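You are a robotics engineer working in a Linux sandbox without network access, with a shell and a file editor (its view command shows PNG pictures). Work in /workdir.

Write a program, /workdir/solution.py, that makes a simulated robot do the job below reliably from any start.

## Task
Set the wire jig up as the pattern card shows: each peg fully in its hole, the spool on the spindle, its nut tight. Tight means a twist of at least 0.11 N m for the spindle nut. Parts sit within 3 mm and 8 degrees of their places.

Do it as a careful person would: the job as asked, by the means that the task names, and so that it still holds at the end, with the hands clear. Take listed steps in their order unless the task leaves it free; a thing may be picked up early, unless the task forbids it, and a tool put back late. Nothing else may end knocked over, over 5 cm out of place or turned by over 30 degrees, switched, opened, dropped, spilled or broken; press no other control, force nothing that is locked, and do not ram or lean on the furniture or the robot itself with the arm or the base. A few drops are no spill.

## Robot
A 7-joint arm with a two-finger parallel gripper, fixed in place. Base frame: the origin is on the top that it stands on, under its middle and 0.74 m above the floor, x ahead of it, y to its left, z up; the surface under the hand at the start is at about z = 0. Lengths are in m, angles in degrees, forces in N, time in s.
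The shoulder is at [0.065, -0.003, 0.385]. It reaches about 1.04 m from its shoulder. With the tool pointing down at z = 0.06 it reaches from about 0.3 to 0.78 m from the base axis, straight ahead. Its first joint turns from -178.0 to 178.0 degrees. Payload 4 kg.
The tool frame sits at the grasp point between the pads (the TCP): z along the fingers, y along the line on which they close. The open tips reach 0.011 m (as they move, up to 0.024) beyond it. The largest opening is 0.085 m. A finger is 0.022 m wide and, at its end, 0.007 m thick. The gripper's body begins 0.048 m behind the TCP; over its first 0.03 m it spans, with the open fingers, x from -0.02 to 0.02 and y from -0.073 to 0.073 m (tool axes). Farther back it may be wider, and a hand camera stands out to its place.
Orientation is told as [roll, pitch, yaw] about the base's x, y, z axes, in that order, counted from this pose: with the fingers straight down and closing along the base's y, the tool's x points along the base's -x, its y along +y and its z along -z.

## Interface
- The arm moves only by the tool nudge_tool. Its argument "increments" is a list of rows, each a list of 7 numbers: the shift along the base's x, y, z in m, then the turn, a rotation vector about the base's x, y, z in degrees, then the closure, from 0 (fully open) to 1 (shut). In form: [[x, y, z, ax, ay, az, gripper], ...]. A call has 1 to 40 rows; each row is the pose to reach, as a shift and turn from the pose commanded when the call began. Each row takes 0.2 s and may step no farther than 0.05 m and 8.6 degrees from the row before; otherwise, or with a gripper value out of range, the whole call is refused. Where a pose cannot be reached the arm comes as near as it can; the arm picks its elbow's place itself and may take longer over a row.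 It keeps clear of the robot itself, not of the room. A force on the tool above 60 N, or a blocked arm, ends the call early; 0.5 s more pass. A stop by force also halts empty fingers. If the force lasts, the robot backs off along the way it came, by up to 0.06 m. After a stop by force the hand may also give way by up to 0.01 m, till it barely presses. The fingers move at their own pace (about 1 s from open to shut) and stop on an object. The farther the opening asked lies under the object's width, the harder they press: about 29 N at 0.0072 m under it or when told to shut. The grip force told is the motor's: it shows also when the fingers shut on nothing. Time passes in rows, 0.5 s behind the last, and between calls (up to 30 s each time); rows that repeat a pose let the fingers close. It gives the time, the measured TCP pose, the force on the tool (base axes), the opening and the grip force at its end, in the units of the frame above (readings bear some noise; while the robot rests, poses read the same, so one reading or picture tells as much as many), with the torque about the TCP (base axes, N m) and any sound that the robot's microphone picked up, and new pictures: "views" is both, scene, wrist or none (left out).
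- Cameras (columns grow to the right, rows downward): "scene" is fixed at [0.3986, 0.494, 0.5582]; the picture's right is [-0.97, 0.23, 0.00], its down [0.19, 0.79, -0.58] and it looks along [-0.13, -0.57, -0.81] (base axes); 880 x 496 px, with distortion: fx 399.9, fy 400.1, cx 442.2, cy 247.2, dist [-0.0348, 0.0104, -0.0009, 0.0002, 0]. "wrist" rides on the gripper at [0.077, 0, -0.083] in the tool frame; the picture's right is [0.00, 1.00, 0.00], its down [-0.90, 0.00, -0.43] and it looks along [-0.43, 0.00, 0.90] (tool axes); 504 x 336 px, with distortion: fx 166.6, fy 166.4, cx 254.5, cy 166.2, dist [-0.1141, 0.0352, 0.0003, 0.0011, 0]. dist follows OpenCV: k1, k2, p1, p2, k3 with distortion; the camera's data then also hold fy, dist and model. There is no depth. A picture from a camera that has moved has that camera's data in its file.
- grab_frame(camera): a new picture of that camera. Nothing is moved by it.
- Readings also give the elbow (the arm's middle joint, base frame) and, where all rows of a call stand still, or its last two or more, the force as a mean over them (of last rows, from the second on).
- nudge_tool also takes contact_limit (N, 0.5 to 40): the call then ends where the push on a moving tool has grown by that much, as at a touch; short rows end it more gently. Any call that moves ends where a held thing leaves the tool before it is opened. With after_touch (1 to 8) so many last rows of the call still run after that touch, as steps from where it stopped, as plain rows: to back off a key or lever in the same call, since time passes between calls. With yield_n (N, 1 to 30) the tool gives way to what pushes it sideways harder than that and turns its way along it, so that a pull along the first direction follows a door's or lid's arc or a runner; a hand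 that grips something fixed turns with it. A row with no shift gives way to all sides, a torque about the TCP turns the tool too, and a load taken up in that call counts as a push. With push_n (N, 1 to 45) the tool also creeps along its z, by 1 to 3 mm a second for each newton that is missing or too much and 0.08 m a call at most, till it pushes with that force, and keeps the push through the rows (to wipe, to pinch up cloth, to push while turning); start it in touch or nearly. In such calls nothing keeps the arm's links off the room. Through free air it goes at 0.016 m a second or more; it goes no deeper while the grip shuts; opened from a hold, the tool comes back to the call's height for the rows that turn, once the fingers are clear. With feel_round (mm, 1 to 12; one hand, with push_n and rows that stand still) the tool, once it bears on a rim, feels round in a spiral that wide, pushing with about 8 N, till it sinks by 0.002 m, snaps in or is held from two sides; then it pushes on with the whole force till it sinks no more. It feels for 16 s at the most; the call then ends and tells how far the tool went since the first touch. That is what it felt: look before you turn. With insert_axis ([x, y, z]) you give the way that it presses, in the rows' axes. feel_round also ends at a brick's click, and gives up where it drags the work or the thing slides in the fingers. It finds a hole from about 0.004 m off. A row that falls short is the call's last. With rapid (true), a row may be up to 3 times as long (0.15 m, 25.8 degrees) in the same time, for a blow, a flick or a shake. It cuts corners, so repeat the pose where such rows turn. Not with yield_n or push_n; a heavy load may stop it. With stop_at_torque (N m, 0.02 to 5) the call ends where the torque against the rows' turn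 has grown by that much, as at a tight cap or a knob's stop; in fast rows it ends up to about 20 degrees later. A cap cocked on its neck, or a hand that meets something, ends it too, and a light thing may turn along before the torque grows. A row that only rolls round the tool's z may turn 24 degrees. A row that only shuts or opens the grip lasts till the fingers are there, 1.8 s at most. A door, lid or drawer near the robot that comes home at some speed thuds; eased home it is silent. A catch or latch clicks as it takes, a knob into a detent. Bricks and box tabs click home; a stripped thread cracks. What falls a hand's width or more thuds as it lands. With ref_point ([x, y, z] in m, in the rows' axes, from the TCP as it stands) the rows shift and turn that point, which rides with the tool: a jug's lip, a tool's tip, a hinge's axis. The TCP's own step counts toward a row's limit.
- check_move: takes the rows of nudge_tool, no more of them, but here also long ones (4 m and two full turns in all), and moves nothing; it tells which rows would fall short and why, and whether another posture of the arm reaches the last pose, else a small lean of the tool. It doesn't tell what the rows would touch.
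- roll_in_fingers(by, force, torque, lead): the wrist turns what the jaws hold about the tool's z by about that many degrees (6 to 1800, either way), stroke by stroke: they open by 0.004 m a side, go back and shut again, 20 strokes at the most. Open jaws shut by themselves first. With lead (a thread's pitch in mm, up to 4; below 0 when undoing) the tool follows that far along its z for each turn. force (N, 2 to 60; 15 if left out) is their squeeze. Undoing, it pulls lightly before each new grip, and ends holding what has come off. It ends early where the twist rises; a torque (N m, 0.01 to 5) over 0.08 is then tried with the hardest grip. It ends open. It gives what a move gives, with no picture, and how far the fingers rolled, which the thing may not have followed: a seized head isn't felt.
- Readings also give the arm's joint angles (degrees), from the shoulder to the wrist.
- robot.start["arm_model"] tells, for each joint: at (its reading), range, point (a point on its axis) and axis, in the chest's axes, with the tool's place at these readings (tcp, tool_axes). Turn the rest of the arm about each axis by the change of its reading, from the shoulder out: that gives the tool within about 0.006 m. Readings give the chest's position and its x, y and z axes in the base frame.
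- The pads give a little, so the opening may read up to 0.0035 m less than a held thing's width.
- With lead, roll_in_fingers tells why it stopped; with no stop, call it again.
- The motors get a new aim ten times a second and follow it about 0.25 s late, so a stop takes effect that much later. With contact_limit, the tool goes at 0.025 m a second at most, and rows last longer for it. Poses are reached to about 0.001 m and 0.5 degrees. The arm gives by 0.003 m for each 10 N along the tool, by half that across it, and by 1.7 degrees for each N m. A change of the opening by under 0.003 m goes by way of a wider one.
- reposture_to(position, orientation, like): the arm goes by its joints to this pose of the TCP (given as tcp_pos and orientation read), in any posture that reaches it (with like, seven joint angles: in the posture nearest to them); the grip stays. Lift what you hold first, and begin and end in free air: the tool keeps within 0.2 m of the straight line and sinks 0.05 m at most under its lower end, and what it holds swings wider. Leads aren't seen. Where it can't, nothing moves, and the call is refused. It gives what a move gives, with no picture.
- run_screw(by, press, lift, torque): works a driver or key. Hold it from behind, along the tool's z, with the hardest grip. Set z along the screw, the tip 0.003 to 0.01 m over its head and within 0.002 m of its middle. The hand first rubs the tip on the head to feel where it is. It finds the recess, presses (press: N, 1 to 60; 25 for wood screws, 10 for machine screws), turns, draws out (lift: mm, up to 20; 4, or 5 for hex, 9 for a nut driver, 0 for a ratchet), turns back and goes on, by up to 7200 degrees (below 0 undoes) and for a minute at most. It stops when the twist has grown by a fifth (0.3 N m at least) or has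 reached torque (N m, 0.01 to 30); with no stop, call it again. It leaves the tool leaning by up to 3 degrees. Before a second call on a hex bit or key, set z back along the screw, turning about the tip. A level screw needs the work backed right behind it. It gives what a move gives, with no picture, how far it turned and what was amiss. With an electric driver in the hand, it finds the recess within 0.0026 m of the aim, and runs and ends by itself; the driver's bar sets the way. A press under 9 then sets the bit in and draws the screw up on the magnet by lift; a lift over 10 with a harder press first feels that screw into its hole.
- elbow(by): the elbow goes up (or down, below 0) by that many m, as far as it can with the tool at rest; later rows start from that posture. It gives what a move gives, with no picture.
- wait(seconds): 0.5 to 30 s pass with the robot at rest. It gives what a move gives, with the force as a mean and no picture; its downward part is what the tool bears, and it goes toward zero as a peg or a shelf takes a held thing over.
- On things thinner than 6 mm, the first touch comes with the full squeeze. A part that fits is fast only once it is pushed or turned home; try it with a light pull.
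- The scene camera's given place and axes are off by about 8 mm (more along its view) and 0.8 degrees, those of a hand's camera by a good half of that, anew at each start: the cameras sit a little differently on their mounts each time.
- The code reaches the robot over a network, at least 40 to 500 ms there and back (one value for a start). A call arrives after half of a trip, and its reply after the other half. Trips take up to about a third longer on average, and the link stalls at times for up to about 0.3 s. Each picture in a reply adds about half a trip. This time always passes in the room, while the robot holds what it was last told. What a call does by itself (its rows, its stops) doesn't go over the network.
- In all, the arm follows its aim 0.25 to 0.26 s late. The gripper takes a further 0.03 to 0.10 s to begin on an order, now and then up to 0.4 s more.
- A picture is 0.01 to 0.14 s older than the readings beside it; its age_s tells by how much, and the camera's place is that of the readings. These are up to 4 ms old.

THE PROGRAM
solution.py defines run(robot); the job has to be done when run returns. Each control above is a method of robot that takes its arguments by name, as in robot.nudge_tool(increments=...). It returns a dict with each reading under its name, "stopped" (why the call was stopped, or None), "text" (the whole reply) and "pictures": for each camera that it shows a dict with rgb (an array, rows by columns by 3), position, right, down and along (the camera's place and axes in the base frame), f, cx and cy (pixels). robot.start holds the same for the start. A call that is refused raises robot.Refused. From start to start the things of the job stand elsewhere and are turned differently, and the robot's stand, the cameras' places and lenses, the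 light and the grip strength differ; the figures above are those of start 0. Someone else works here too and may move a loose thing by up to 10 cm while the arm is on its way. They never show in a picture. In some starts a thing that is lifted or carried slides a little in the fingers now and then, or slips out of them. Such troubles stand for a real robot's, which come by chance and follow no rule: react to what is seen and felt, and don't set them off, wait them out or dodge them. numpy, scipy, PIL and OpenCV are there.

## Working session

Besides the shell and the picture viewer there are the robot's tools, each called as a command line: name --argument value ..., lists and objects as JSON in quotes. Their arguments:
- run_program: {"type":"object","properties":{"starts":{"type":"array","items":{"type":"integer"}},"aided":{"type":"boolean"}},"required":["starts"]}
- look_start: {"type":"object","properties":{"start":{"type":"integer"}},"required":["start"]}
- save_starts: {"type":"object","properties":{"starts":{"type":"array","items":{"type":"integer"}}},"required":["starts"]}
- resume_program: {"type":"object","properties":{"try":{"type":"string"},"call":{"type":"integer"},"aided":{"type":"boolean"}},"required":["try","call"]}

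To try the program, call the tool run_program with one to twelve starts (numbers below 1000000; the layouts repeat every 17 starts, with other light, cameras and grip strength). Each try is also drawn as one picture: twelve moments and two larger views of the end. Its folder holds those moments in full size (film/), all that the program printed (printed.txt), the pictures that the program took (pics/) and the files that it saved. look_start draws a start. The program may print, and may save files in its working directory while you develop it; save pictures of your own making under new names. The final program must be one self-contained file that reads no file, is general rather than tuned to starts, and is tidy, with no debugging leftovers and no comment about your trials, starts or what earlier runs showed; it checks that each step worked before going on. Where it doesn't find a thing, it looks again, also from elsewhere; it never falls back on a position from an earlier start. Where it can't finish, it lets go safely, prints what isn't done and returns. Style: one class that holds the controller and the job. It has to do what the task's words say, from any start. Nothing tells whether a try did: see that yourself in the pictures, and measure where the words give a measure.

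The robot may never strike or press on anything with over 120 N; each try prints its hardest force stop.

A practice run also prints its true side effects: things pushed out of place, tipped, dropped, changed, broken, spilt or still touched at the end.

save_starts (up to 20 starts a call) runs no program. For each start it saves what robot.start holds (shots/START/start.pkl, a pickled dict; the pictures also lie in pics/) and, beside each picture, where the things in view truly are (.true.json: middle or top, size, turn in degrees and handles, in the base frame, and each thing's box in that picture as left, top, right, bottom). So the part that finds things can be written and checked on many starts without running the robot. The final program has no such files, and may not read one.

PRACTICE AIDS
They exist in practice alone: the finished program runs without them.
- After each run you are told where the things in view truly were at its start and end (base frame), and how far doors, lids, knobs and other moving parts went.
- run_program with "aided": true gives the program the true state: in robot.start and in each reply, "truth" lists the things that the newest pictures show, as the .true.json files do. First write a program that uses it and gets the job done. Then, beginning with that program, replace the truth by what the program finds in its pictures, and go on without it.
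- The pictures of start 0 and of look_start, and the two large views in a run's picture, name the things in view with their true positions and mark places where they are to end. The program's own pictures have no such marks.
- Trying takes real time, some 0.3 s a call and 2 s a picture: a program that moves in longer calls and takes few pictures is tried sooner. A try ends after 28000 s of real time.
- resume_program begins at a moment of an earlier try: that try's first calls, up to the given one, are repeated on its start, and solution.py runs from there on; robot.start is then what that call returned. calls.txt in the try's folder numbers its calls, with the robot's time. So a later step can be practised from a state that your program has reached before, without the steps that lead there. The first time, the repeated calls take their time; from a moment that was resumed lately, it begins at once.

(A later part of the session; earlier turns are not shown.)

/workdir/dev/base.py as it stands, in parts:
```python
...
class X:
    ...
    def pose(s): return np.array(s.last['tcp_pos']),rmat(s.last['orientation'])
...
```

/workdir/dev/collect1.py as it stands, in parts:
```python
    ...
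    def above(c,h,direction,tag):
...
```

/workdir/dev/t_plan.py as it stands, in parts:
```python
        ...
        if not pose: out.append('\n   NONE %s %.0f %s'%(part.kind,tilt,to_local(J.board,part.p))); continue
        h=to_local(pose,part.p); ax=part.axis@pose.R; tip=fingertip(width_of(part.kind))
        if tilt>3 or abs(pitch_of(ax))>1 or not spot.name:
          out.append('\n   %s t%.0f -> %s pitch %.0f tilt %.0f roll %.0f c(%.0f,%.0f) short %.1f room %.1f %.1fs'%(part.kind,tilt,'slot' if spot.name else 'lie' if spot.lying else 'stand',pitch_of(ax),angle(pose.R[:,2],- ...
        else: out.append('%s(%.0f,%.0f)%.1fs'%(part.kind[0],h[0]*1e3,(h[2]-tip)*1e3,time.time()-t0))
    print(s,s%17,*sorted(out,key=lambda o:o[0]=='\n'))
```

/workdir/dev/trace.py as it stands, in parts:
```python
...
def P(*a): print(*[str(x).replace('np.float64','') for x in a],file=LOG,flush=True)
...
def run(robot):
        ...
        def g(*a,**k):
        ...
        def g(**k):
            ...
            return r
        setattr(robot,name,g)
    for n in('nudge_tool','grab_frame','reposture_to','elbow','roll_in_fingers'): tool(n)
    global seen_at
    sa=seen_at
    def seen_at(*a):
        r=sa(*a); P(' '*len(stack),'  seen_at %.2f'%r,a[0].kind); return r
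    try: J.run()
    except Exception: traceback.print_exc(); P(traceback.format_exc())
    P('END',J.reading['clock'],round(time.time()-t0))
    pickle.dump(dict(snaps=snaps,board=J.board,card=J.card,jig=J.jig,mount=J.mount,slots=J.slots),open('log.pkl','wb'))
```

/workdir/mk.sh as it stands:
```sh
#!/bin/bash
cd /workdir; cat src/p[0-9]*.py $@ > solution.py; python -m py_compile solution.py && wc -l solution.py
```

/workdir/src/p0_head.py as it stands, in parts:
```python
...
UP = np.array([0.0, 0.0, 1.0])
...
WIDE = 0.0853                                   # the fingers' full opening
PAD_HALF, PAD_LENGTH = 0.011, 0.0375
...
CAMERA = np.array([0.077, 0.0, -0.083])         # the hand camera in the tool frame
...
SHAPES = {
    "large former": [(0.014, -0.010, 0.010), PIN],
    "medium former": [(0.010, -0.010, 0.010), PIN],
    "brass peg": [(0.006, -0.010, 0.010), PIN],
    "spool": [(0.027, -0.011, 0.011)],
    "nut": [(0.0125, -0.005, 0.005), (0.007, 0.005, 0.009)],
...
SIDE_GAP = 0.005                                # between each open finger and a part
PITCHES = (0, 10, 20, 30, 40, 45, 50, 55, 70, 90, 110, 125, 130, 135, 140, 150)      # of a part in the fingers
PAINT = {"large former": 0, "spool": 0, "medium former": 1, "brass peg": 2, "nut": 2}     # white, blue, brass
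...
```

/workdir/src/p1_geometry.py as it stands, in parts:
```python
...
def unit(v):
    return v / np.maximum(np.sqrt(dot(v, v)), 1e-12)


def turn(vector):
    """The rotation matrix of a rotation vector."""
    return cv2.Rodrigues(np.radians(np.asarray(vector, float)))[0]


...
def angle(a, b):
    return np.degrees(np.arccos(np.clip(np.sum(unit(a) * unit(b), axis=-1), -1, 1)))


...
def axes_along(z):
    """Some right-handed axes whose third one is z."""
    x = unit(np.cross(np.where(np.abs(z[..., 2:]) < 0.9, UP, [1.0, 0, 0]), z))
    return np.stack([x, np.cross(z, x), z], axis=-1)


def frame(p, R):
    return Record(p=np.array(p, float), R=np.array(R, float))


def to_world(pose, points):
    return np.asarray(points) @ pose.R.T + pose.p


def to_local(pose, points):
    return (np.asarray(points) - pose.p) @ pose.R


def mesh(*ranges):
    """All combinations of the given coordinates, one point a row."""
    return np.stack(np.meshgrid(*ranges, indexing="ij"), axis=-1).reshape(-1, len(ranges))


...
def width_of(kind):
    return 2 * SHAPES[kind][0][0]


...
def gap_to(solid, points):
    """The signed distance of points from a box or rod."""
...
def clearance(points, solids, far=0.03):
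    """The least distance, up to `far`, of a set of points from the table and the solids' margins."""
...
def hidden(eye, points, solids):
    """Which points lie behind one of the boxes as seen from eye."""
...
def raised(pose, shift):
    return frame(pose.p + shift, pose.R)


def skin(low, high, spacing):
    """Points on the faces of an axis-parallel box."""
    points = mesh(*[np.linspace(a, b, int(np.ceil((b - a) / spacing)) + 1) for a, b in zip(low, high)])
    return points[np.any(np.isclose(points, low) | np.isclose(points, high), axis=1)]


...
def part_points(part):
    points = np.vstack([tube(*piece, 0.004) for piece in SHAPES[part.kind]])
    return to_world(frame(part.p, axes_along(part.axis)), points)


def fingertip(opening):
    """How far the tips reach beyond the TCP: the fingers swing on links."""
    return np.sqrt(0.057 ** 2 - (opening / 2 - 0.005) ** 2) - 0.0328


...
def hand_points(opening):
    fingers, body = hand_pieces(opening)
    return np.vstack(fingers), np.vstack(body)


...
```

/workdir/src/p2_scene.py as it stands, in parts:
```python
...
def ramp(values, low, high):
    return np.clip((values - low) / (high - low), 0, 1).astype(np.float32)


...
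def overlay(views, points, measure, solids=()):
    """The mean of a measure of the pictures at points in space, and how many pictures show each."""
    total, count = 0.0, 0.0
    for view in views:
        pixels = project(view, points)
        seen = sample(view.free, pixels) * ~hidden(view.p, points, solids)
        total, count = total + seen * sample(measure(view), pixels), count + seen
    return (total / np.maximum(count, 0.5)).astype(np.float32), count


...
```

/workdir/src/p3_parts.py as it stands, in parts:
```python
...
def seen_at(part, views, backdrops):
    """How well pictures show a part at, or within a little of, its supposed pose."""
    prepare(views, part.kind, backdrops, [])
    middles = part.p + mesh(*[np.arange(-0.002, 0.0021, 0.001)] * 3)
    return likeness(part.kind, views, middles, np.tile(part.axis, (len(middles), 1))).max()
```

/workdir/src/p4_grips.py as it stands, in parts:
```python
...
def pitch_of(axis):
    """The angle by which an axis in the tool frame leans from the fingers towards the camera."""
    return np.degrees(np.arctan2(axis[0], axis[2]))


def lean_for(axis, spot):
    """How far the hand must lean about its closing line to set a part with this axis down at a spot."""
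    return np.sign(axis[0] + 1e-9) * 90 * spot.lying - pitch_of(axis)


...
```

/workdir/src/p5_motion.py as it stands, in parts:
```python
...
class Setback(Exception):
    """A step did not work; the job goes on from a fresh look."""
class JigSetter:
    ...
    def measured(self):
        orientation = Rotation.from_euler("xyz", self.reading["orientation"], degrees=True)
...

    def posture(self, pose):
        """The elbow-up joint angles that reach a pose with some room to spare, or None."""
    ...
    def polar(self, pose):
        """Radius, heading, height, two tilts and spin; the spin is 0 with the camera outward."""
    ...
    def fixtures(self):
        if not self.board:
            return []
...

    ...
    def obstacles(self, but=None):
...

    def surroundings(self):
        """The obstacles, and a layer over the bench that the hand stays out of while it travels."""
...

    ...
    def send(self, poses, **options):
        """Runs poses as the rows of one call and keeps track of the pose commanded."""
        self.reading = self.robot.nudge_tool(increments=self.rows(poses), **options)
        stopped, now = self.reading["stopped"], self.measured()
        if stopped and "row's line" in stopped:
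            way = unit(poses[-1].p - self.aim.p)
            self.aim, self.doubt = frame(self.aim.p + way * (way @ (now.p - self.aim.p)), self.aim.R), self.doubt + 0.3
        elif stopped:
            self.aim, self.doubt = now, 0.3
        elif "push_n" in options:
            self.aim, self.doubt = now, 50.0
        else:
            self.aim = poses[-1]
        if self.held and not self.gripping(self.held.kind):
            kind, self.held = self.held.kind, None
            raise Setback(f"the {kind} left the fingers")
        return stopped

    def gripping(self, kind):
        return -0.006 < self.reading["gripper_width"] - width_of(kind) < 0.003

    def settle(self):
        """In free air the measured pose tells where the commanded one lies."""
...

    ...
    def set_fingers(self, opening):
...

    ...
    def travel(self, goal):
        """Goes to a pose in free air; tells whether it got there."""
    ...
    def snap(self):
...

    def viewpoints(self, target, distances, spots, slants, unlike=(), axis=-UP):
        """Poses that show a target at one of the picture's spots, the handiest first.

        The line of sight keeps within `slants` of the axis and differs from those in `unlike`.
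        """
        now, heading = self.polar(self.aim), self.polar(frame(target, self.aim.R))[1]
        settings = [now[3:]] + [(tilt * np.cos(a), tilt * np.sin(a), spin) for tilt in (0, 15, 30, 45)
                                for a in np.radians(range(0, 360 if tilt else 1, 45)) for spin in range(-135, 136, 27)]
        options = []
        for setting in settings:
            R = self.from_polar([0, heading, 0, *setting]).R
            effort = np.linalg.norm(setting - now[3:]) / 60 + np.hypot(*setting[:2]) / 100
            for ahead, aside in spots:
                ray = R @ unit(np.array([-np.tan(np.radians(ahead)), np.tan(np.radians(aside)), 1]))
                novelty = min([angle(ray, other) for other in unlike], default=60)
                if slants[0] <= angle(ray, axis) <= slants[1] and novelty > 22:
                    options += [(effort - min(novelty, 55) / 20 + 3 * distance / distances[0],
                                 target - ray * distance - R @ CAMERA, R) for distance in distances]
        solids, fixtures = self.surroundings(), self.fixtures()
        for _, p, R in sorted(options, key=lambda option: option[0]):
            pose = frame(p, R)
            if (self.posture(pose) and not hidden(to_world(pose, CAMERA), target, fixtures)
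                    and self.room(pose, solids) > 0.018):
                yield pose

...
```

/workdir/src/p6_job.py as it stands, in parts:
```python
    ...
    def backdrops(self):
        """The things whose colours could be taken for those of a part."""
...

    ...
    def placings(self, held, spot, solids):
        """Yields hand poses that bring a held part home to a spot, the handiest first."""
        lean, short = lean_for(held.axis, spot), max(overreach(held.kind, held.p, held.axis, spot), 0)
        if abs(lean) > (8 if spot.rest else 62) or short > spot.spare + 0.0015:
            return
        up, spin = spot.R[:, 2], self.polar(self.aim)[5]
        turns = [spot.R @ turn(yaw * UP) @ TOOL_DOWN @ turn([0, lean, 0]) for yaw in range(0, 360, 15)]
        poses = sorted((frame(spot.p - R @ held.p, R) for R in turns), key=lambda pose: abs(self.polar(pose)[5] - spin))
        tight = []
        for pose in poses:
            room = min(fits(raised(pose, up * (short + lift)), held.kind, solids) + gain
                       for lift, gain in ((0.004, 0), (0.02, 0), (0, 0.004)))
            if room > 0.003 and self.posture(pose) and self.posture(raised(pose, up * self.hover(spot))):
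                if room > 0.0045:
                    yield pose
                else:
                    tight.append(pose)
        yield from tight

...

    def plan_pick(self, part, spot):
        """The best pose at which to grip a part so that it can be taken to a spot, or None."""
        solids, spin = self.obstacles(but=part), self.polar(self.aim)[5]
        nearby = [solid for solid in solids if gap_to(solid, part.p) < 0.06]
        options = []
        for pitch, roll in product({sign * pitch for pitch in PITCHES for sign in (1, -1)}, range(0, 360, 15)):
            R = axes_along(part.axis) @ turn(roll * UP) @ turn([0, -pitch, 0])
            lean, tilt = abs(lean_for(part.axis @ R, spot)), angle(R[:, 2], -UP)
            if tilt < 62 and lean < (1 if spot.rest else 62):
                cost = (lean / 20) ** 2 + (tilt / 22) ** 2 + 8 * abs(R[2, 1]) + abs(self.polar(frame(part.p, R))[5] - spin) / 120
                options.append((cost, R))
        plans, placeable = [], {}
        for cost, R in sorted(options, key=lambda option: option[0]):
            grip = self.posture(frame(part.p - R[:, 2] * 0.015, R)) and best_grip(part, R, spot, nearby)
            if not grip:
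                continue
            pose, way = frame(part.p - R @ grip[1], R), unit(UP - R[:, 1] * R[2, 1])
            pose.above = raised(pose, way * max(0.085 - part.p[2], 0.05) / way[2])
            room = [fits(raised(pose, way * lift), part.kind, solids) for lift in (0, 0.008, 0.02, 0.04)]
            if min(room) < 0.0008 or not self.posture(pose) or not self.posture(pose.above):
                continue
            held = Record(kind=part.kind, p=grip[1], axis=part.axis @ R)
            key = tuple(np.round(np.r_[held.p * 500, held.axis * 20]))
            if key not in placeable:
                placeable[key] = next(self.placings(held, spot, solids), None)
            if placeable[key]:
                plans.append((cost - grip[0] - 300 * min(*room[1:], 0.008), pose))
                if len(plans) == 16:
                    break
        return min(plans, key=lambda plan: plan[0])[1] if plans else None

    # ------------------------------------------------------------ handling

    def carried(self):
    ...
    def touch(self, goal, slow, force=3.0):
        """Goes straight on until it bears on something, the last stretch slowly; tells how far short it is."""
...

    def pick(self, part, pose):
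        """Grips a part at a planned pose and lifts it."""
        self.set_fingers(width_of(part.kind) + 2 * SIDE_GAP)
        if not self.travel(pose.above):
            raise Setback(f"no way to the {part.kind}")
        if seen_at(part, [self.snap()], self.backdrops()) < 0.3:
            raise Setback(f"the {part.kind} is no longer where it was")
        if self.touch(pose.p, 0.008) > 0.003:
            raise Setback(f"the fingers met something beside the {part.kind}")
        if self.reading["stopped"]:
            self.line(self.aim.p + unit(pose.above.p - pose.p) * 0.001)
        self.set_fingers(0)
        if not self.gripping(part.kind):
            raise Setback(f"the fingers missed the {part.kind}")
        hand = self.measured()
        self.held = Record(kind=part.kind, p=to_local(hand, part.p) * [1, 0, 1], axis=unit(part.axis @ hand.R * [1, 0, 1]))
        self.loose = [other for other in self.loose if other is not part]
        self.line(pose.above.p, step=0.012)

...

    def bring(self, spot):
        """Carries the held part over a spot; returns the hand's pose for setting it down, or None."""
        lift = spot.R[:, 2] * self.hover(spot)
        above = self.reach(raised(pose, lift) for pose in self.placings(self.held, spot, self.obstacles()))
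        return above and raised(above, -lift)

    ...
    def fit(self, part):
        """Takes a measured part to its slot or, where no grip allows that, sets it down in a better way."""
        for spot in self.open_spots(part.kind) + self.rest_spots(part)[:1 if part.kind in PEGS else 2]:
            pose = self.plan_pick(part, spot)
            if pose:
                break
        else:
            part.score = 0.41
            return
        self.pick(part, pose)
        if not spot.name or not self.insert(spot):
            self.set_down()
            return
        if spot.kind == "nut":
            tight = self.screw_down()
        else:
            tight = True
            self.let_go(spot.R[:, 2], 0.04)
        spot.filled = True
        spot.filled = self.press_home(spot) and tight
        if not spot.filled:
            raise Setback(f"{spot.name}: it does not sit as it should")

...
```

View /tmp/m.png

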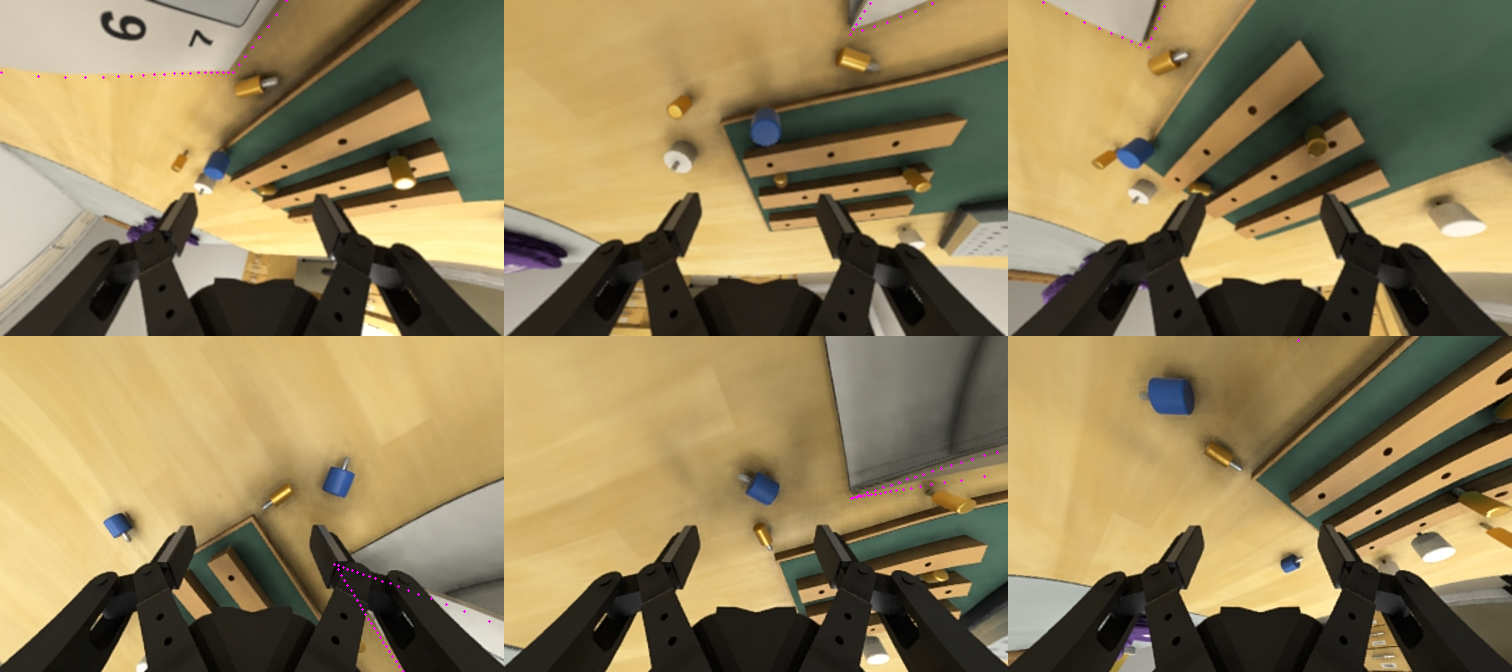

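```bash
cd /workdir && python - <<'E'
s=open('/workdir/src/p4_grips.py').read()
a=s.index('def lean_for')
s=s[:a]+'''def grip_for(part, R, skew=0.0):
    """A part as the fingers would hold it at an orientation, once they have turned it by `skew` on the table.

    They hold it by its sides or, if its axis lies along their closing line, by its ends.
    """
    axis, pieces = turn(skew * UP) @ part.axis @ R, SHAPES[part.kind]
    by_ends = abs(axis[1]) > 0.7
    axis = unit(axis * ([0, 1, 0] if by_ends else [1, 0, 1]))
    p = -axis * (pieces[0][1] + pieces[-1][2]) / 2 * by_ends
    span = np.abs((part_points(part) - part.p) @ R[:, 1] + p[1]).max()
    return Record(kind=part.kind, p=p, axis=axis, down=-UP @ R, by_ends=by_ends, opening=2 * (span + SIDE_GAP),
                  width=pieces[-1][2] - pieces[0][1] if by_ends else width_of(part.kind))


def lean_for(grip, spot):
    """How far the hand must lean about its closing line to set a gripped part down at a spot."""
    if grip.by_ends:
        return -pitch_of(grip.down) if spot.lying else 90.0
    return np.sign(grip.axis[0] + 1e-9) * 90 * spot.lying - pitch_of(grip.axis)


def overreach(grip, middles, spot):
    """How much too far down the fingertips reach when a part, held at these places, is home."""
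    down = turn([0, -lean_for(grip, spot), 0])[:, 2]
    return PAD_HALF * abs(down[0]) + fingertip(grip.width) * down[2] - middles @ down - spot.floor + 0.002


def best_place(grip, part, R, spot, solids):
    """The merit and the place (in the tool frame) at which a part sits best between the pads; or None."""
    _, start, end = SHAPES[part.kind][0]
    tip = fingertip(grip.width)
    across = [0.0] if spot.rest else np.arange(-0.015, 0.0151, 0.001)
    middles = grip.p + mesh(across, [0.0], tip + np.arange(-0.018, 0.006, 0.001))
    line = middles[:, None] + np.linspace(start, end, 21)[:, None] * grip.axis
    depth = np.minimum(PAD_HALF - np.abs(line[..., 0]), tip - line[..., 2])
    hold = (end - start) * ramp(depth, 0.002 * grip.by_ends, 0.005).mean(axis=1) / (1 + 2 * grip.by_ends)
    short = overreach(grip, middles, spot)
    usable = (hold > 0.0018) & (short <= spot.spare + 0.001 * spot.lying)
    if not usable.any():
        return None
    middles, hold, short, y = middles[usable], hold[usable], short[usable], grip.opening / 2 + 0.007
    ends = np.vstack([skin((-PAD_HALF, grip.width / 2, tip - 0.012), (PAD_HALF, y, tip), 0.006),
                      skin((-0.008, y, tip - 0.02), (0.008, y + 0.006, tip - 0.005), 0.008)])
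    points = part.p + (np.vstack([ends, ends * [1, -1, 1]]) - middles[:, None]) @ R.T
    gap = np.min([points[..., 2]] + [gap_to(solid, points) - solid.margin for solid in solids], axis=(0, 2))
    merit = (np.minimum(hold, 0.7 * (end - start)) + np.minimum(gap, 0.002) + 0.3 * np.minimum(gap, 0.006)
             - 0.3 * np.maximum(short, 0) - 0.15 * np.abs(middles[:, 0]))
    merit = np.where(gap > 0.001, merit, -np.inf)
    return (1000 * merit.max(), middles[merit.argmax()]) if gap.max() > 0.001 else None


def fits(pose, opening, solids):
    """The clearance of the hand at an opening; its body counts as a little larger."""
    fingers, body = hand_points(round(opening, 3))
    return min(clearance(to_world(pose, fingers), solids), clearance(to_world(pose, body), solids) - 0.004)


def hand_turns(part, awkward):
    """Yields (orientation, skew) of the hand round a part; for an awkward one also skewed and by its ends."""
    tilt = angle(part.axis, -UP)
    for skew in (0, 15, -15, 30, -30) if awkward and abs(tilt - 90) < 15 else (0,):
        axes = axes_along(turn(skew * UP) @ part.axis)
        for roll in np.arange(0, 360, 7.5 if 20 < tilt < 160 else 15):
            rolled = axes @ turn(roll * UP)
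            turns = [turn([0, pitch, 0]) for pitch in PITCHES] + [turn([90, 0, 0]), turn([-90, 0, 0])] * (awkward and abs(skew) < 20)
            yield from ((rolled @ R, skew) for R in turns if angle((rolled @ R)[:, 2], -UP) < 62)


'''
open('/workdir/src/p4_grips.py','w').write(s)
s=open('/workdir/src/p0_head.py').read()
s=s.replace("PITCHES = (0, 10, 20, 30, 40, 45, 50, 55, 70, 90, 110, 125, 130, 135, 140, 150)      # of a part in the fingers",
"PITCHES = sorted({sign * pitch for sign in (1, -1)                     # of a part between the pads\n                  for pitch in (0, 10, 20, 30, 40, 45, 50, 55, 70, 90, 110, 125, 130, 135, 140, 150)})")
open('/workdir/src/p0_head.py','w').write(s)
s=open('/workdir/src/p5_motion.py').read()
s=s.replace("not self.gripping(self.held.kind)","not self.gripping(self.held)").replace('''    def gripping(self, kind):
        return -0.006 < self.reading["gripper_width"] - width_of(kind) < 0.003''','''    def gripping(self, grip):
        return -0.006 < self.reading["gripper_width"] - grip.width < 0.003''')
open('/workdir/src/p5_motion.py','w').write(s)
s=open('/workdir/src/p6_job.py').read()
s=s.replace("lean_for(held.axis, spot), max(overreach(held.kind, held.p, held.axis, spot), 0)","lean_for(held, spot), max(overreach(held, held.p, spot), 0)")
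s=s.replace("short > spot.spare + 0.0015:","short > spot.spare + 0.003:")
s=s.replace("fits(raised(pose, up * (short + lift)), held.kind, solids)","fits(raised(pose, up * (short + lift)), held.width + 2 * SIDE_GAP, solids)")
a=s.index("    def plan_pick("); b=s.index("    # ------------------------------------------------------------ handling")
s=s[:a]+'''    def plan_pick(self, part, spot):
        """The best grip on a part with which it can be taken to a spot, or None."""
        solids, spin = self.obstacles(but=part), self.polar(self.aim)[5]
        nearby = [solid for solid in solids if gap_to(solid, part.p) < 0.06]
        options = []
        for R, skew in hand_turns(part, awkward=spot.lying):
            grip = grip_for(part, R, skew)
            lean, tilt = abs(lean_for(grip, spot)), angle(R[:, 2], -UP)
            if lean < (1 if spot.rest else 62) and grip.opening < WIDE:
                cost = ((lean / 20) ** 2 + (tilt / 22) ** 2 + 8 * abs(R[2, 1]) + abs(skew) / 4 + 6 * grip.by_ends
                        + abs(self.polar(frame(part.p, R))[5] - spin) / 120)
                options.append((cost, R, grip))
        plans, placeable = [], {}
        for cost, R, grip in sorted(options, key=lambda option: option[0]):
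            place = self.posture(frame(part.p - R[:, 2] * 0.02, R)) and best_place(grip, part, R, spot, nearby)
            if not place:
                continue
            grip.p, way = place[1], unit(UP - R[:, 1] * R[2, 1])
            grip.pose = frame(part.p - R @ grip.p, R)
            grip.above = raised(grip.pose, way * max(0.075 - part.p[2], 0.045) / way[2])
            room = [fits(raised(grip.pose, way * lift), grip.opening, solids) for lift in (0, 0.008, 0.02, 0.04)]
            if min(room) < 0.0008 or not self.posture(grip.pose) or not self.posture(grip.above):
                continue
            key = tuple(np.round(np.r_[grip.p * 500, grip.axis * 20, lean_for(grip, spot)]))
            if key not in placeable:
                placeable[key] = next(self.placings(grip, spot, solids), None)
            if placeable[key]:
                plans.append((cost - place[0] - 300 * min(*room[1:], 0.008), grip))
                if len(plans) == 20:
                    break
        return min(plans, key=lambda plan: plan[0])[1] if plans else None

'''+s[b:]
a=s.index("    def pick("); b=s.index("    def bring(")
s=s[:a]+'''    def pick(self, part, grip):
        """Grips a part as planned and lifts it."""
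        self.set_fingers(grip.opening)
        if not self.travel(grip.above):
            raise Setback(f"no way to the {part.kind}")
        if seen_at(part, [self.snap()], self.backdrops()) < 0.3:
            raise Setback(f"the {part.kind} is no longer where it was")
        if self.touch(grip.pose.p, 0.008) > 0.003:
            raise Setback(f"the fingers met something beside the {part.kind}")
        self.set_fingers(0)
        if not self.gripping(grip):
            raise Setback(f"the fingers missed the {part.kind}")
        grip.p[::2] = to_local(self.measured(), part.p)[::2]
        self.held, self.loose = grip, [other for other in self.loose if other is not part]
        self.line(grip.above.p, step=0.012)

    def let_go(self, up, distance):
        """Opens the fingers a little and draws them back."""
        width, self.held = self.held.width, None
        self.set_fingers(width + 2 * SIDE_GAP)
        self.line(self.aim.p + up * distance, step=0.012)
        self.settle()

'''+s[b:]
s=s.replace('''            pose = self.plan_pick(part, spot)
            if pose:
                break
        else:
            part.score = 0.41
            return
        self.pick(part, pose)''','''            grip = self.plan_pick(part, spot)
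            if grip:
                break
        else:
            part.score = 0.41
            return
        self.pick(part, grip)''')
open('/workdir/src/p6_job.py','w').write(s)
s=open('/workdir/dev/t_plan.py').read()
s=s.replace("h=to_local(pose,part.p); ax=part.axis@pose.R; tip=fingertip(width_of(part.kind))","g=pose; pose=g.pose; h=g.p; ax=g.axis; tip=fingertip(g.width)")
s=s.replace("overreach(part.kind,h,ax,spot)","overreach(g,h,spot)").replace("fits(pose,part.kind,","fits(pose,g.opening,").replace("if tilt>3 or abs(pitch_of(ax))>1 or not spot.name:","if tilt>12 or abs(pitch_of(ax))>31 or not spot.name:").replace("'slot' if spot.name else 'lie' if spot.lying else 'stand'","('slot' if spot.name else 'lie' if spot.lying else 'stand')+(' ENDS' if g.by_ends else '')+' skew%.0f'%angle(pose.R@ax,part.axis)").replace("'%s(%.0f,%.0f)%.1fs'%(part.kind[0],h[0]*1e3,(h[2]-tip)*1e3,time.time()-t0)","'%s%.0f(%.0f,%.0f)'%(part.kind[0],pitch_of(ax),h[0]*1e3,(h[2]-tip)*1e3)")
open('/workdir/dev/t_plan.py','w').write(s)
E
export OMP_NUM_THREADS=1; time (python dev/t_plan.py 18 20 34 36 38 39 40 41 > /tmp/a & python dev/t_plan.py 42 43 44 45 46 47 48 49 50 >/tmp/b; wait; cat /tmp/a /tmp/b)
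```

```text
18 1 b0(0,-8) m0(0,-8) b0(0,-8) b0(3,-8) b0(0,-7) s0(0,-7) n0(0,-4) b0(6,-8) l0(0,-8) m-10(0,-7) l0(0,-8)
20 3 m0(0,-8) b0(0,-8) b-10(0,-7) s0(0,-7) b0(0,-8) b0(0,-7) l0(0,-8) b-10(0,-7) m0(0,-8) 
   nut t0 -> stand skew0 pitch 20 tilt 20 roll 0 c(5,-5) short -0.2 room 3.1 1.9s 
   large former t180 -> lie skew0 pitch 130 tilt 50 roll 0 c(-4,-4) short 0.7 room 2.6 4.5s
34 0 b0(0,-7) b0(0,-8) b-0(0,-7) l0(0,-8) s20(4,-7) m0(0,-8) b0(3,-7) b0(0,-8) m-10(-2,-7) n0(0,-4) 
   large former t180 -> lie skew0 pitch 130 tilt 50 roll 0 c(-4,-4) short 0.7 room 2.7 4.5s
36 2 s0(0,-7) m-0(0,-8) l0(0,-8) b0(-1,-7) b0(0,-8) b0(0,-8) b-0(0,-8) 
   brass peg t93 -> lie skew0 pitch 90 tilt 3 roll 0 c(0,-3) short -1.0 room 1.7 6.0s 
   medium former t102 -> lie skew15 pitch -110 tilt 8 roll -0 c(-8,-8) short 0.5 room 1.6 6.8s 
   nut t0 -> stand skew0 pitch 20 tilt 20 roll 0 c(5,-5) short -0.2 room 3.1 2.0s 
   large former t34 -> slot skew0 pitch -0 tilt 34 roll -0 c(3,-7) short -1.0 room 3.5 5.2s
38 4 b0(0,-8) m0(5,-8) b0(1,-8) b-10(-1,-7) l-20(0,-7) s0(0,-7) b0(0,-7) l0(0,-8) b0(0,-8) m-10(0,-7)
39 5 b0(0,-7) b-10(0,-7) b0(2,-7) n0(0,-4) b0(0,-7) l-20(0,-7) m0(0,-8) m-0(0,-8) s0(0,-7) 
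   large former t39 -> slot skew0 pitch -40 tilt 1 roll -0 c(-1,-6) short 3.0 room 1.8 4.1s 
   brass peg t90 -> lie skew15 pitch -110 tilt 20 roll -0 c(0,-1) short 0.7 room 1.9 7.6s
40 6 m0(0,-8) b0(-4,-7) b0(0,-8) l0(0,-8) b0(0,-7) m0(0,-8) b0(0,-8) s30(6,-7) l0(0,-7) b0(-4,-8) 
   nut t0 -> stand skew0 pitch 20 tilt 20 roll 0 c(5,-5) short -0.2 room 3.1 2.9s
41 7 m0(0,-8) b0(0,-8) b-10(0,-7) l0(0,-8) b0(0,-8) m0(0,-7) b0(0,-8) l0(0,-8) n0(0,-4) s-20(-4,-7) 
   brass peg t90 -> lie skew0 pitch 90 tilt 0 roll 0 c(-6,-5) short 1.0 room 1.3 18.6s
42 8 m0(0,-8) b-0(0,-7) s10(0,-7) b0(1,-7) l0(0,-8) m0(0,-8) b-10(0,-7) 
   nut t90 -> lie skew0 pitch 90 tilt 0 roll 0 c(0,-6) short -4.5 room 7.4 7.0s 
   brass peg t64 -> slot skew0 pitch 45 tilt 19 roll 0 c(-4,-3) short 4.7 room 1.2 6.5s 
   large former t180 -> lie skew0 pitch 125 tilt 55 roll 0 c(-4,-5) short 0.7 room 1.8 3.4s 
   brass peg t90 -> lie ENDS skew15 pitch 0 tilt 0 roll -0 c(0,-5) short 1.0 room 2.5 7.2s
43 9 b0(0,-8) m-0(0,-8) b-10(0,-7) b0(0,-7) l0(0,-8) b0(0,-5) m0(0,-8) b0(-5,-7) 
   large former t180 -> lie skew0 pitch -140 tilt 40 roll 0 c(2,-4) short 0.5 room 1.9 3.1s 
   nut t0 -> stand skew0 pitch 20 tilt 20 roll 0 c(5,-5) short -0.2 room 3.1 2.4s
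44 10 l-10(0,-7) b0(-5,-8) b0(0,-5) s0(0,-7) b0(-4,-7) m-10(0,-7) b0(0,-8) b0(-3,-7) m0(0,-8) 
   large former t180 -> lie skew0 pitch 125 tilt 55 roll 0 c(-4,-5) short 0.7 room 2.0 2.4s 
   nut t0 -> stand skew0 pitch 30 tilt 30 roll 0 c(7,-5) short -0.7 room 3.4 2.4s
45 11 b0(0,-8) l-10(0,-7) n0(0,-4) l0(0,-8) b-0(0,-7) b0(0,-8) s10(0,-7) 
   brass peg t58 -> slot skew0 pitch 40 tilt 19 roll 6 c(-2,-6) short 5.0 room 0.9 13.9s 
   brass peg t90 -> lie skew0 pitch -90 tilt 0 roll -0 c(0,-4) short -0.0 room 2.3 4.9s 
   medium former t90 -> lie skew15 pitch 90 tilt 0 roll 0 c(-4,-5) short -3.0 room 4.2 12.0s 
   medium former t90 -> lie skew0 pitch -110 tilt 20 roll -0 c(-1,-5) short 0.1 room 2.5 4.4s
46 12 b0(0,-8) l0(0,-8) b0(0,-8) n0(0,-4) b0(-4,-8) l0(0,-8) m0(0,-8) m0(0,-7) b0(0,-8) s-10(0,-7) 
   brass peg t90 -> lie skew0 pitch -90 tilt 0 roll -0 c(0,-4) short -0.0 room 2.3 9.3s
47 13 b0(-3,-8) l0(0,-7) l0(0,-7) b-20(0,-7) b0(0,-7) m-10(0,-7) b0(0,-8) 
   brass peg t90 -> lie skew0 pitch -90 tilt 0 roll -0 c(0,-4) short -0.0 room 2.3 6.7s 
   spool t17 -> slot skew0 pitch 10 tilt 9 roll -7 c(0,-7) short -0.2 room 8.3 2.1s 
   medium former t49 -> slot skew0 pitch 20 tilt 29 roll 0 c(-2,-5) short 1.1 room 1.4 3.9s 
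   nut t0 -> stand skew0 pitch 10 tilt 10 roll 0 c(0,-5) short -0.2 room 3.0 1.9s
48 14 m-10(0,-7) b-10(0,-7) l0(0,-8) m-0(0,-8) b-10(0,-7) b0(0,-8) b0(0,-8) s0(0,-7) 
   large former t180 -> lie skew0 pitch 125 tilt 55 roll 0 c(-4,-5) short 0.7 room 2.0 1.8s 
   nut t1 -> stand skew0 pitch 10 tilt 9 roll -1 c(3,-4) short -1.7 room 2.9 2.3s 
   brass peg t90 -> lie skew0 pitch -90 tilt 8 roll -8 c(0,-2) short -2.0 room 2.0 5.0s
49 15 b0(0,-8) b0(0,-8) b-0(0,-7) n0(0,-4) m0(0,-8) s10(0,-7) b0(0,-7) b0(0,-5) l-10(0,-7) l-10(0,-7) 
   medium former t180 -> lie skew0 pitch 125 tilt 55 roll 0 c(-2,-1) short 0.3 room 2.4 5.0s
50 16 m-0(0,-8) b0(-3,-8) b0(0,-8) n0(0,-4) b0(0,-8) l0(0,-8) b0(0,-7) m0(0,-8) 
   brass peg t90 -> lie skew0 pitch 90 tilt 0 roll 0 c(0,-4) short -0.0 room 2.3 5.3s 
   large former t90 -> slot skew0 pitch -45 tilt 45 roll -0 c(0,-6) short 4.0 room 2.7 3.1s 
   spool t18 -> slot skew0 pitch -40 tilt 31 roll 13 c(-5,-6) short -0.5 room 5.0 4.3s
real	4m11.850s
user	6m51.467s
sys	0m0.819s
```

```bash
cd /workdir && ./mk.sh dev/trace.py
```

```text
1547 solution.py
```

run_program --starts '[51,52,53]' --aided true

```text
start 51: the program ran to its end; ended at 11 s after 4 calls; force stops 0; side effects: none; picture: runs/010_start51/film.png
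truly, at the start (base frame, m): wire jig middle [0.454, 0.12, 0.035], turned -135.0 degrees; large former middle [0.351, 0.217, 0.016], turned -10.0 degrees; large former middle [0.691, 0.192, 0.016], turned -115.0 degrees; medium former middle [0.465, 0.322, 0.016], turned 102.0 degrees; medium former middle [0.723, 0.33, 0.016], turned -92.0 degrees; brass peg middle [0.493, 0.343, 0.016], turned 151.0 degrees; brass peg middle [0.675, 0.319, 0.03], turned -6.0 degrees; brass peg middle [0.419, 0.252, 0.016], turned -59.0 degrees; brass peg middle [0.742, 0.224, 0.016], turned 157.0 degrees; brass peg middle [0.555, 0.374, 0.016], turned 168.0 degrees; copper spool middle [0.23, 0.098, 0.011], turned -115.0 degrees; spindle nut middle [0.323, 0.152, 0.007], turned -47.0 degrees; jig pattern card middle [0.635, -0.016, 0.133], turned -137.0 degrees; jig parts board middle [0.478, 0.144, 0.013], turned -135.0 degrees
truly, at the end (base frame, m): wire jig middle [0.454, 0.12, 0.035], turned -135.0 degrees; large former middle [0.351, 0.217, 0.016], turned -10.0 degrees; large former middle [0.691, 0.192, 0.016], turned -115.0 degrees; medium former middle [0.465, 0.322, 0.016], turned 102.0 degrees; medium former middle [0.723, 0.33, 0.016], turned -92.0 degrees; brass peg middle [0.493, 0.343, 0.016], turned 151.0 degrees; brass peg middle [0.675, 0.319, 0.03], turned -6.0 degrees; brass peg middle [0.419, 0.252, 0.016], turned -59.0 degrees; brass peg middle [0.742, 0.224, 0.016], turned 157.0 degrees; brass peg middle [0.555, 0.374, 0.016], turned 168.0 degrees; copper spool middle [0.23, 0.098, 0.011], turned -115.0 degrees; spindle nut middle [0.323, 0.152, 0.007], turned -47.0 degrees; jig parts board middle [0.478, 0.144, 0.013], turned -135.0 degrees; jig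 pattern card middle [0.635, -0.016, 0.133], turned -137.0 degrees
Traceback (most recent call last):
  File "solution.py", line 1544, in run
    try: J.run()
         ~~~~~^^
  File "solution.py", line 1471, in run
    self.work()
    ~~~~~~~~~^^
  File "solution.py", line 1445, in work
    self.find_fixtures()
    ~~~~~~~~~~~~~~~~~~^^
  File "solution.py", line 1509, in g
    try: r=f(*a,**k)
           ~^^^^^^^^
  File "solution.py", line 1115, in find_fixtures
    self.board = find_board(overview, self.board) or self.board
                 ~~~~~~~~~~^^^^^^^^^^^^^^^^^^^^^^
  File "solution.py", line 366, in find_board
    score, near = best_placing([(overlay(views, points, felt)[0], stencil)], near, points, 0.345, turns)
                  ~~~~~~~~~~~~^^^^^^^^^^^^^^^^^^^^^^^^^^^^^^^^^^^^^^^^^^^^^^^^^^^^^^^^^^^^^^^^^^^^^^^^^^
  File "solution.py", line 332, in best_placing
    score = sum(cv2.filter2D(values, -1, stencil(local).astype(np.float32), borderType=cv2.BORDER_CONSTANT)
            ~~~^^^^^^^^^^^^^^^^^^^^^^^^^^^^^^^^^^^^^^^^^^^^^^^^^^^^^^^^^^^^^^^^^^^^^^^^^^^^^^^^^^^^^^^^^^^^
  File "solution.py", line 332, in <genexpr>
    score = sum(cv2.filter2D(values, -1, stencil(local).astype(np.float32), borderType=cv2.BORDER_CONSTANT)
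                ~~~~~~~~~~~~^^^^^^^^^^^^^^^^^^^^^^^^^^^^^^^^^^^^^^^^^^^^^^^^^^^^^^^^^^^^^^^^^^^^^^^^^^^^^^^
cv2.error: OpenCV(4.12.0) :-1: error: (-5:Bad argument) in function 'filter2D'
> Overload resolution failed:
>  - src is not a numpy array, neither a scalar
>  - Expected Ptr<cv::UMat> for argument 'src'

start 52: the program ran to its end; ended at 9 s after 4 calls; force stops 0; side effects: none; picture: runs/010_start52/film.png
truly, at the start (base frame, m): wire jig middle [0.482, 0.113, 0.035], turned 49.0 degrees; large former middle [0.557, 0.355, 0.028], turned 68.0 degrees; large former middle [0.547, 0.426, 0.016], turned -170.0 degrees; medium former middle [0.709, 0.407, 0.016], turned -135.0 degrees; medium former middle [0.412, 0.257, 0.016], turned 18.0 degrees; brass peg middle [0.619, 0.424, 0.016], turned 120.0 degrees; brass peg middle [0.484, 0.339, 0.016], turned -124.0 degrees; brass peg middle [0.413, 0.199, 0.028], turned -137.0 degrees; brass peg middle [0.523, 0.291, 0.028], turned -127.0 degrees; brass peg middle [0.66, 0.359, 0.028], turned -137.0 degrees; copper spool middle [0.334, -0.09, 0.023], turned 49.0 degrees; spindle nut middle [0.344, 0.189, 0.007], turned 136.0 degrees
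truly, at the end (base frame, m): wire jig middle [0.482, 0.113, 0.035], turned 49.0 degrees; large former middle [0.557, 0.355, 0.028], turned 68.0 degrees; large former middle [0.547, 0.426, 0.016], turned -170.0 degrees; medium former middle [0.709, 0.407, 0.016], turned -135.0 degrees; medium former middle [0.412, 0.257, 0.016], turned 18.0 degrees; brass peg middle [0.619, 0.424, 0.016], turned 120.0 degrees; brass peg middle [0.484, 0.339, 0.016], turned -124.0 degrees; brass peg middle [0.413, 0.199, 0.028], turned -137.0 degrees; brass peg middle [0.523, 0.291, 0.028], turned -127.0 degrees; brass peg middle [0.66, 0.359, 0.028], turned -137.0 degrees; copper spool middle [0.334, -0.09, 0.023], turned 49.0 degrees; spindle nut middle [0.344, 0.189, 0.007], turned 136.0 degrees; jig parts board middle [0.478, 0.144, 0.013], turned -135.0 degrees
Traceback (most recent call last):
  File "solution.py", line 1544, in run
    try: J.run()
         ~~~~~^^
  File "solution.py", line 1471, in run
    self.work()
    ~~~~~~~~~^^
  File "solution.py", line 1445, in work
    self.find_fixtures()
    ~~~~~~~~~~~~~~~~~~^^
  File "solution.py", line 1509, in g
    try: r=f(*a,**k)
           ~^^^^^^^^
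  File "solution.py", line 1115, in find_fixtures
    self.board = find_board(overview, self.board) or self.board
                 ~~~~~~~~~~^^^^^^^^^^^^^^^^^^^^^^
  File "solution.py", line 366, in find_board
    score, near = best_placing([(overlay(views, points, felt)[0], stencil)], near, points, 0.345, turns)
                  ~~~~~~~~~~~~^^^^^^^^^^^^^^^^^^^^^^^^^^^^^^^^^^^^^^^^^^^^^^^^^^^^^^^^^^^^^^^^^^^^^^^^^^
  File "solution.py", line 332, in best_placing
    score = sum(cv2.filter2D(values, -1, stencil(local).astype(np.float32), borderType=cv2.BORDER_CONSTANT)
            ~~~^^^^^^^^^^^^^^^^^^^^^^^^^^^^^^^^^^^^^^^^^^^^^^^^^^^^^^^^^^^^^^^^^^^^^^^^^^^^^^^^^^^^^^^^^^^^
  File "solution.py", line 332, in <genexpr>
    score = sum(cv2.filter2D(values, -1, stencil(local).astype(np.float32), borderType=cv2.BORDER_CONSTANT)
                ~~~~~~~~~~~~^^^^^^^^^^^^^^^^^^^^^^^^^^^^^^^^^^^^^^^^^^^^^^^^^^^^^^^^^^^^^^^^^^^^^^^^^^^^^^^
cv2.error: OpenCV(4.12.0) :-1: error: (-5:Bad argument) in function 'filter2D'
> Overload resolution failed:
>  - src is not a numpy array, neither a scalar
>  - Expected Ptr<cv::UMat> for argument 'src'

start 53: the program ran to its end; ended at 10 s after 4 calls; force stops 0; side effects: none; picture: runs/010_start53/film.png
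truly, at the start (base frame, m): wire jig middle [0.402, 0.102, 0.035], turned 53.0 degrees; large former middle [0.597, 0.303, 0.026], turned 93.0 degrees; large former middle [0.621, 0.4, 0.016], turned 38.0 degrees; medium former middle [0.484, 0.351, 0.016], turned 44.0 degrees; medium former middle [0.697, 0.274, 0.013], turned 75.0 degrees; brass peg middle [0.663, 0.298, 0.028], turned 135.0 degrees; brass peg middle [0.55, 0.041, 0.006], turned 54.0 degrees; brass peg middle [0.433, -0.057, 0.016], turned 166.0 degrees; brass peg middle [0.723, 0.219, 0.016], turned 30.0 degrees; brass peg middle [0.569, 0.406, 0.016], turned -154.0 degrees; copper spool middle [0.333, -0.09, 0.023], turned -162.0 degrees; spindle nut middle [0.225, -0.021, 0.019], turned -150.0 degrees; jig parts board middle [0.443, 0.109, 0.013], turned -135.0 degrees
truly, at the end (base frame, m): wire jig middle [0.402, 0.102, 0.035], turned 53.0 degrees; large former middle [0.597, 0.303, 0.026], turned 93.0 degrees; large former middle [0.621, 0.4, 0.016], turned 38.0 degrees; medium former middle [0.484, 0.351, 0.016], turned 44.0 degrees; medium former middle [0.697, 0.274, 0.013], turned 75.0 degrees; brass peg middle [0.663, 0.298, 0.028], turned 135.0 degrees; brass peg middle [0.55, 0.041, 0.006], turned 54.0 degrees; brass peg middle [0.433, -0.057, 0.016], turned 166.0 degrees; brass peg middle [0.723, 0.219, 0.016], turned 30.0 degrees; brass peg middle [0.569, 0.406, 0.016], turned -154.0 degrees; copper spool middle [0.333, -0.09, 0.023], turned -162.0 degrees; spindle nut middle [0.225, -0.021, 0.019], turned -150.0 degrees; jig parts board middle [0.443, 0.109, 0.013], turned -135.0 degrees
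Traceback (most recent call last):
  File "solution.py", line 1544, in run
    try: J.run()
         ~~~~~^^
  File "solution.py", line 1471, in run
    self.work()
    ~~~~~~~~~^^
  File "solution.py", line 1445, in work
    self.find_fixtures()
    ~~~~~~~~~~~~~~~~~~^^
  File "solution.py", line 1509, in g
    try: r=f(*a,**k)
           ~^^^^^^^^
  File "solution.py", line 1115, in find_fixtures
    self.board = find_board(overview, self.board) or self.board
                 ~~~~~~~~~~^^^^^^^^^^^^^^^^^^^^^^
  File "solution.py", line 366, in find_board
    score, near = best_placing([(overlay(views, points, felt)[0], stencil)], near, points, 0.345, turns)
                  ~~~~~~~~~~~~^^^^^^^^^^^^^^^^^^^^^^^^^^^^^^^^^^^^^^^^^^^^^^^^^^^^^^^^^^^^^^^^^^^^^^^^^^
  File "solution.py", line 332, in best_placing
    score = sum(cv2.filter2D(values, -1, stencil(local).astype(np.float32), borderType=cv2.BORDER_CONSTANT)
            ~~~^^^^^^^^^^^^^^^^^^^^^^^^^^^^^^^^^^^^^^^^^^^^^^^^^^^^^^^^^^^^^^^^^^^^^^^^^^^^^^^^^^^^^^^^^^^^
  File "solution.py", line 332, in <genexpr>
    score = sum(cv2.filter2D(values, -1, stencil(local).astype(np.float32), borderType=cv2.BORDER_CONSTANT)
                ~~~~~~~~~~~~^^^^^^^^^^^^^^^^^^^^^^^^^^^^^^^^^^^^^^^^^^^^^^^^^^^^^^^^^^^^^^^^^^^^^^^^^^^^^^^
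cv2.error: OpenCV(4.12.0) :-1: error: (-5:Bad argument) in function 'filter2D'
> Overload resolution failed:
>  - src is not a numpy array, neither a scalar
>  - Expected Ptr<cv::UMat> for argument 'src'
```

```bash
cd /workdir && python - <<'E'
s=open('/workdir/src/p5_motion.py').read()
s=s.replace("solids, fixtures = self.surroundings(), self.fixtures()","solids, screens = self.surroundings(), [solid for solid in self.fixtures() if gap_to(solid, target) > 0.002]").replace("hidden(to_world(pose, CAMERA), target, fixtures)","hidden(to_world(pose, CAMERA), target, screens)")
open('/workdir/src/p5_motion.py','w').write(s)
s=open('/workdir/src/p2_scene.py').read()
s=s.replace("    total, count = 0.0, 0.0\n","    total = count = np.zeros(points.shape[:-1], np.float32)\n")
open('/workdir/src/p2_scene.py','w').write(s)
s=open('/workdir/dev/trace.py').read()
s=s.replace("traceback.print_exc(); P(traceback.format_exc())","print(traceback.format_exc()[-500:]); P(traceback.format_exc())")
open('/workdir/dev/trace.py','w').write(s)
E
./mk.sh dev/trace.py
```

```text
1547 solution.py
```

run_program --starts '[51]' --aided true

```text
start 51: the program ran to its end; ended at 1067 s after 353 calls; force stops 0; side effects: none; picture: runs/011_start51/film.png
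truly, at the start (base frame, m): wire jig middle [0.454, 0.12, 0.035], turned -135.0 degrees; large former middle [0.351, 0.217, 0.016], turned -10.0 degrees; large former middle [0.691, 0.192, 0.016], turned -115.0 degrees; medium former middle [0.465, 0.322, 0.016], turned 102.0 degrees; medium former middle [0.723, 0.33, 0.016], turned -92.0 degrees; brass peg middle [0.493, 0.343, 0.016], turned 151.0 degrees; brass peg middle [0.675, 0.319, 0.03], turned -6.0 degrees; brass peg middle [0.419, 0.252, 0.016], turned -59.0 degrees; brass peg middle [0.742, 0.224, 0.016], turned 157.0 degrees; brass peg middle [0.555, 0.374, 0.016], turned 168.0 degrees; copper spool middle [0.23, 0.098, 0.011], turned -115.0 degrees; spindle nut middle [0.323, 0.152, 0.007], turned -47.0 degrees; jig pattern card middle [0.635, -0.016, 0.133], turned -137.0 degrees; jig parts board middle [0.478, 0.144, 0.013], turned -135.0 degrees
truly, at the end (base frame, m): wire jig middle [0.455, 0.12, 0.035], turned -135.0 degrees; large former middle [0.521, 0.158, 0.039], turned -24.0 degrees; large former middle [0.464, 0.102, 0.039], turned -179.0 degrees; medium former middle [0.479, 0.201, 0.039], turned 86.0 degrees; medium former middle [0.422, 0.144, 0.039], turned -92.0 degrees; brass peg middle [0.493, 0.13, 0.039], turned 46.0 degrees; brass peg middle [0.436, 0.187, 0.039], turned -39.0 degrees; brass peg middle [0.507, 0.088, 0.039], turned -75.0 degrees; brass peg middle [0.535, 0.116, 0.039], turned 157.0 degrees; brass peg middle [0.464, 0.158, 0.039], turned 153.0 degrees; copper spool middle [0.411, 0.049, 0.033], turned -70.0 degrees; spindle nut middle [0.411, 0.049, 0.053], turned -57.0 degrees; jig parts board middle [0.478, 0.144, 0.013], turned -135.0 degrees; jig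 pattern card middle [0.635, -0.016, 0.133], turned -137.0 degrees
Trying again: no way to the large former.
The jig is set up as the card shows.
```

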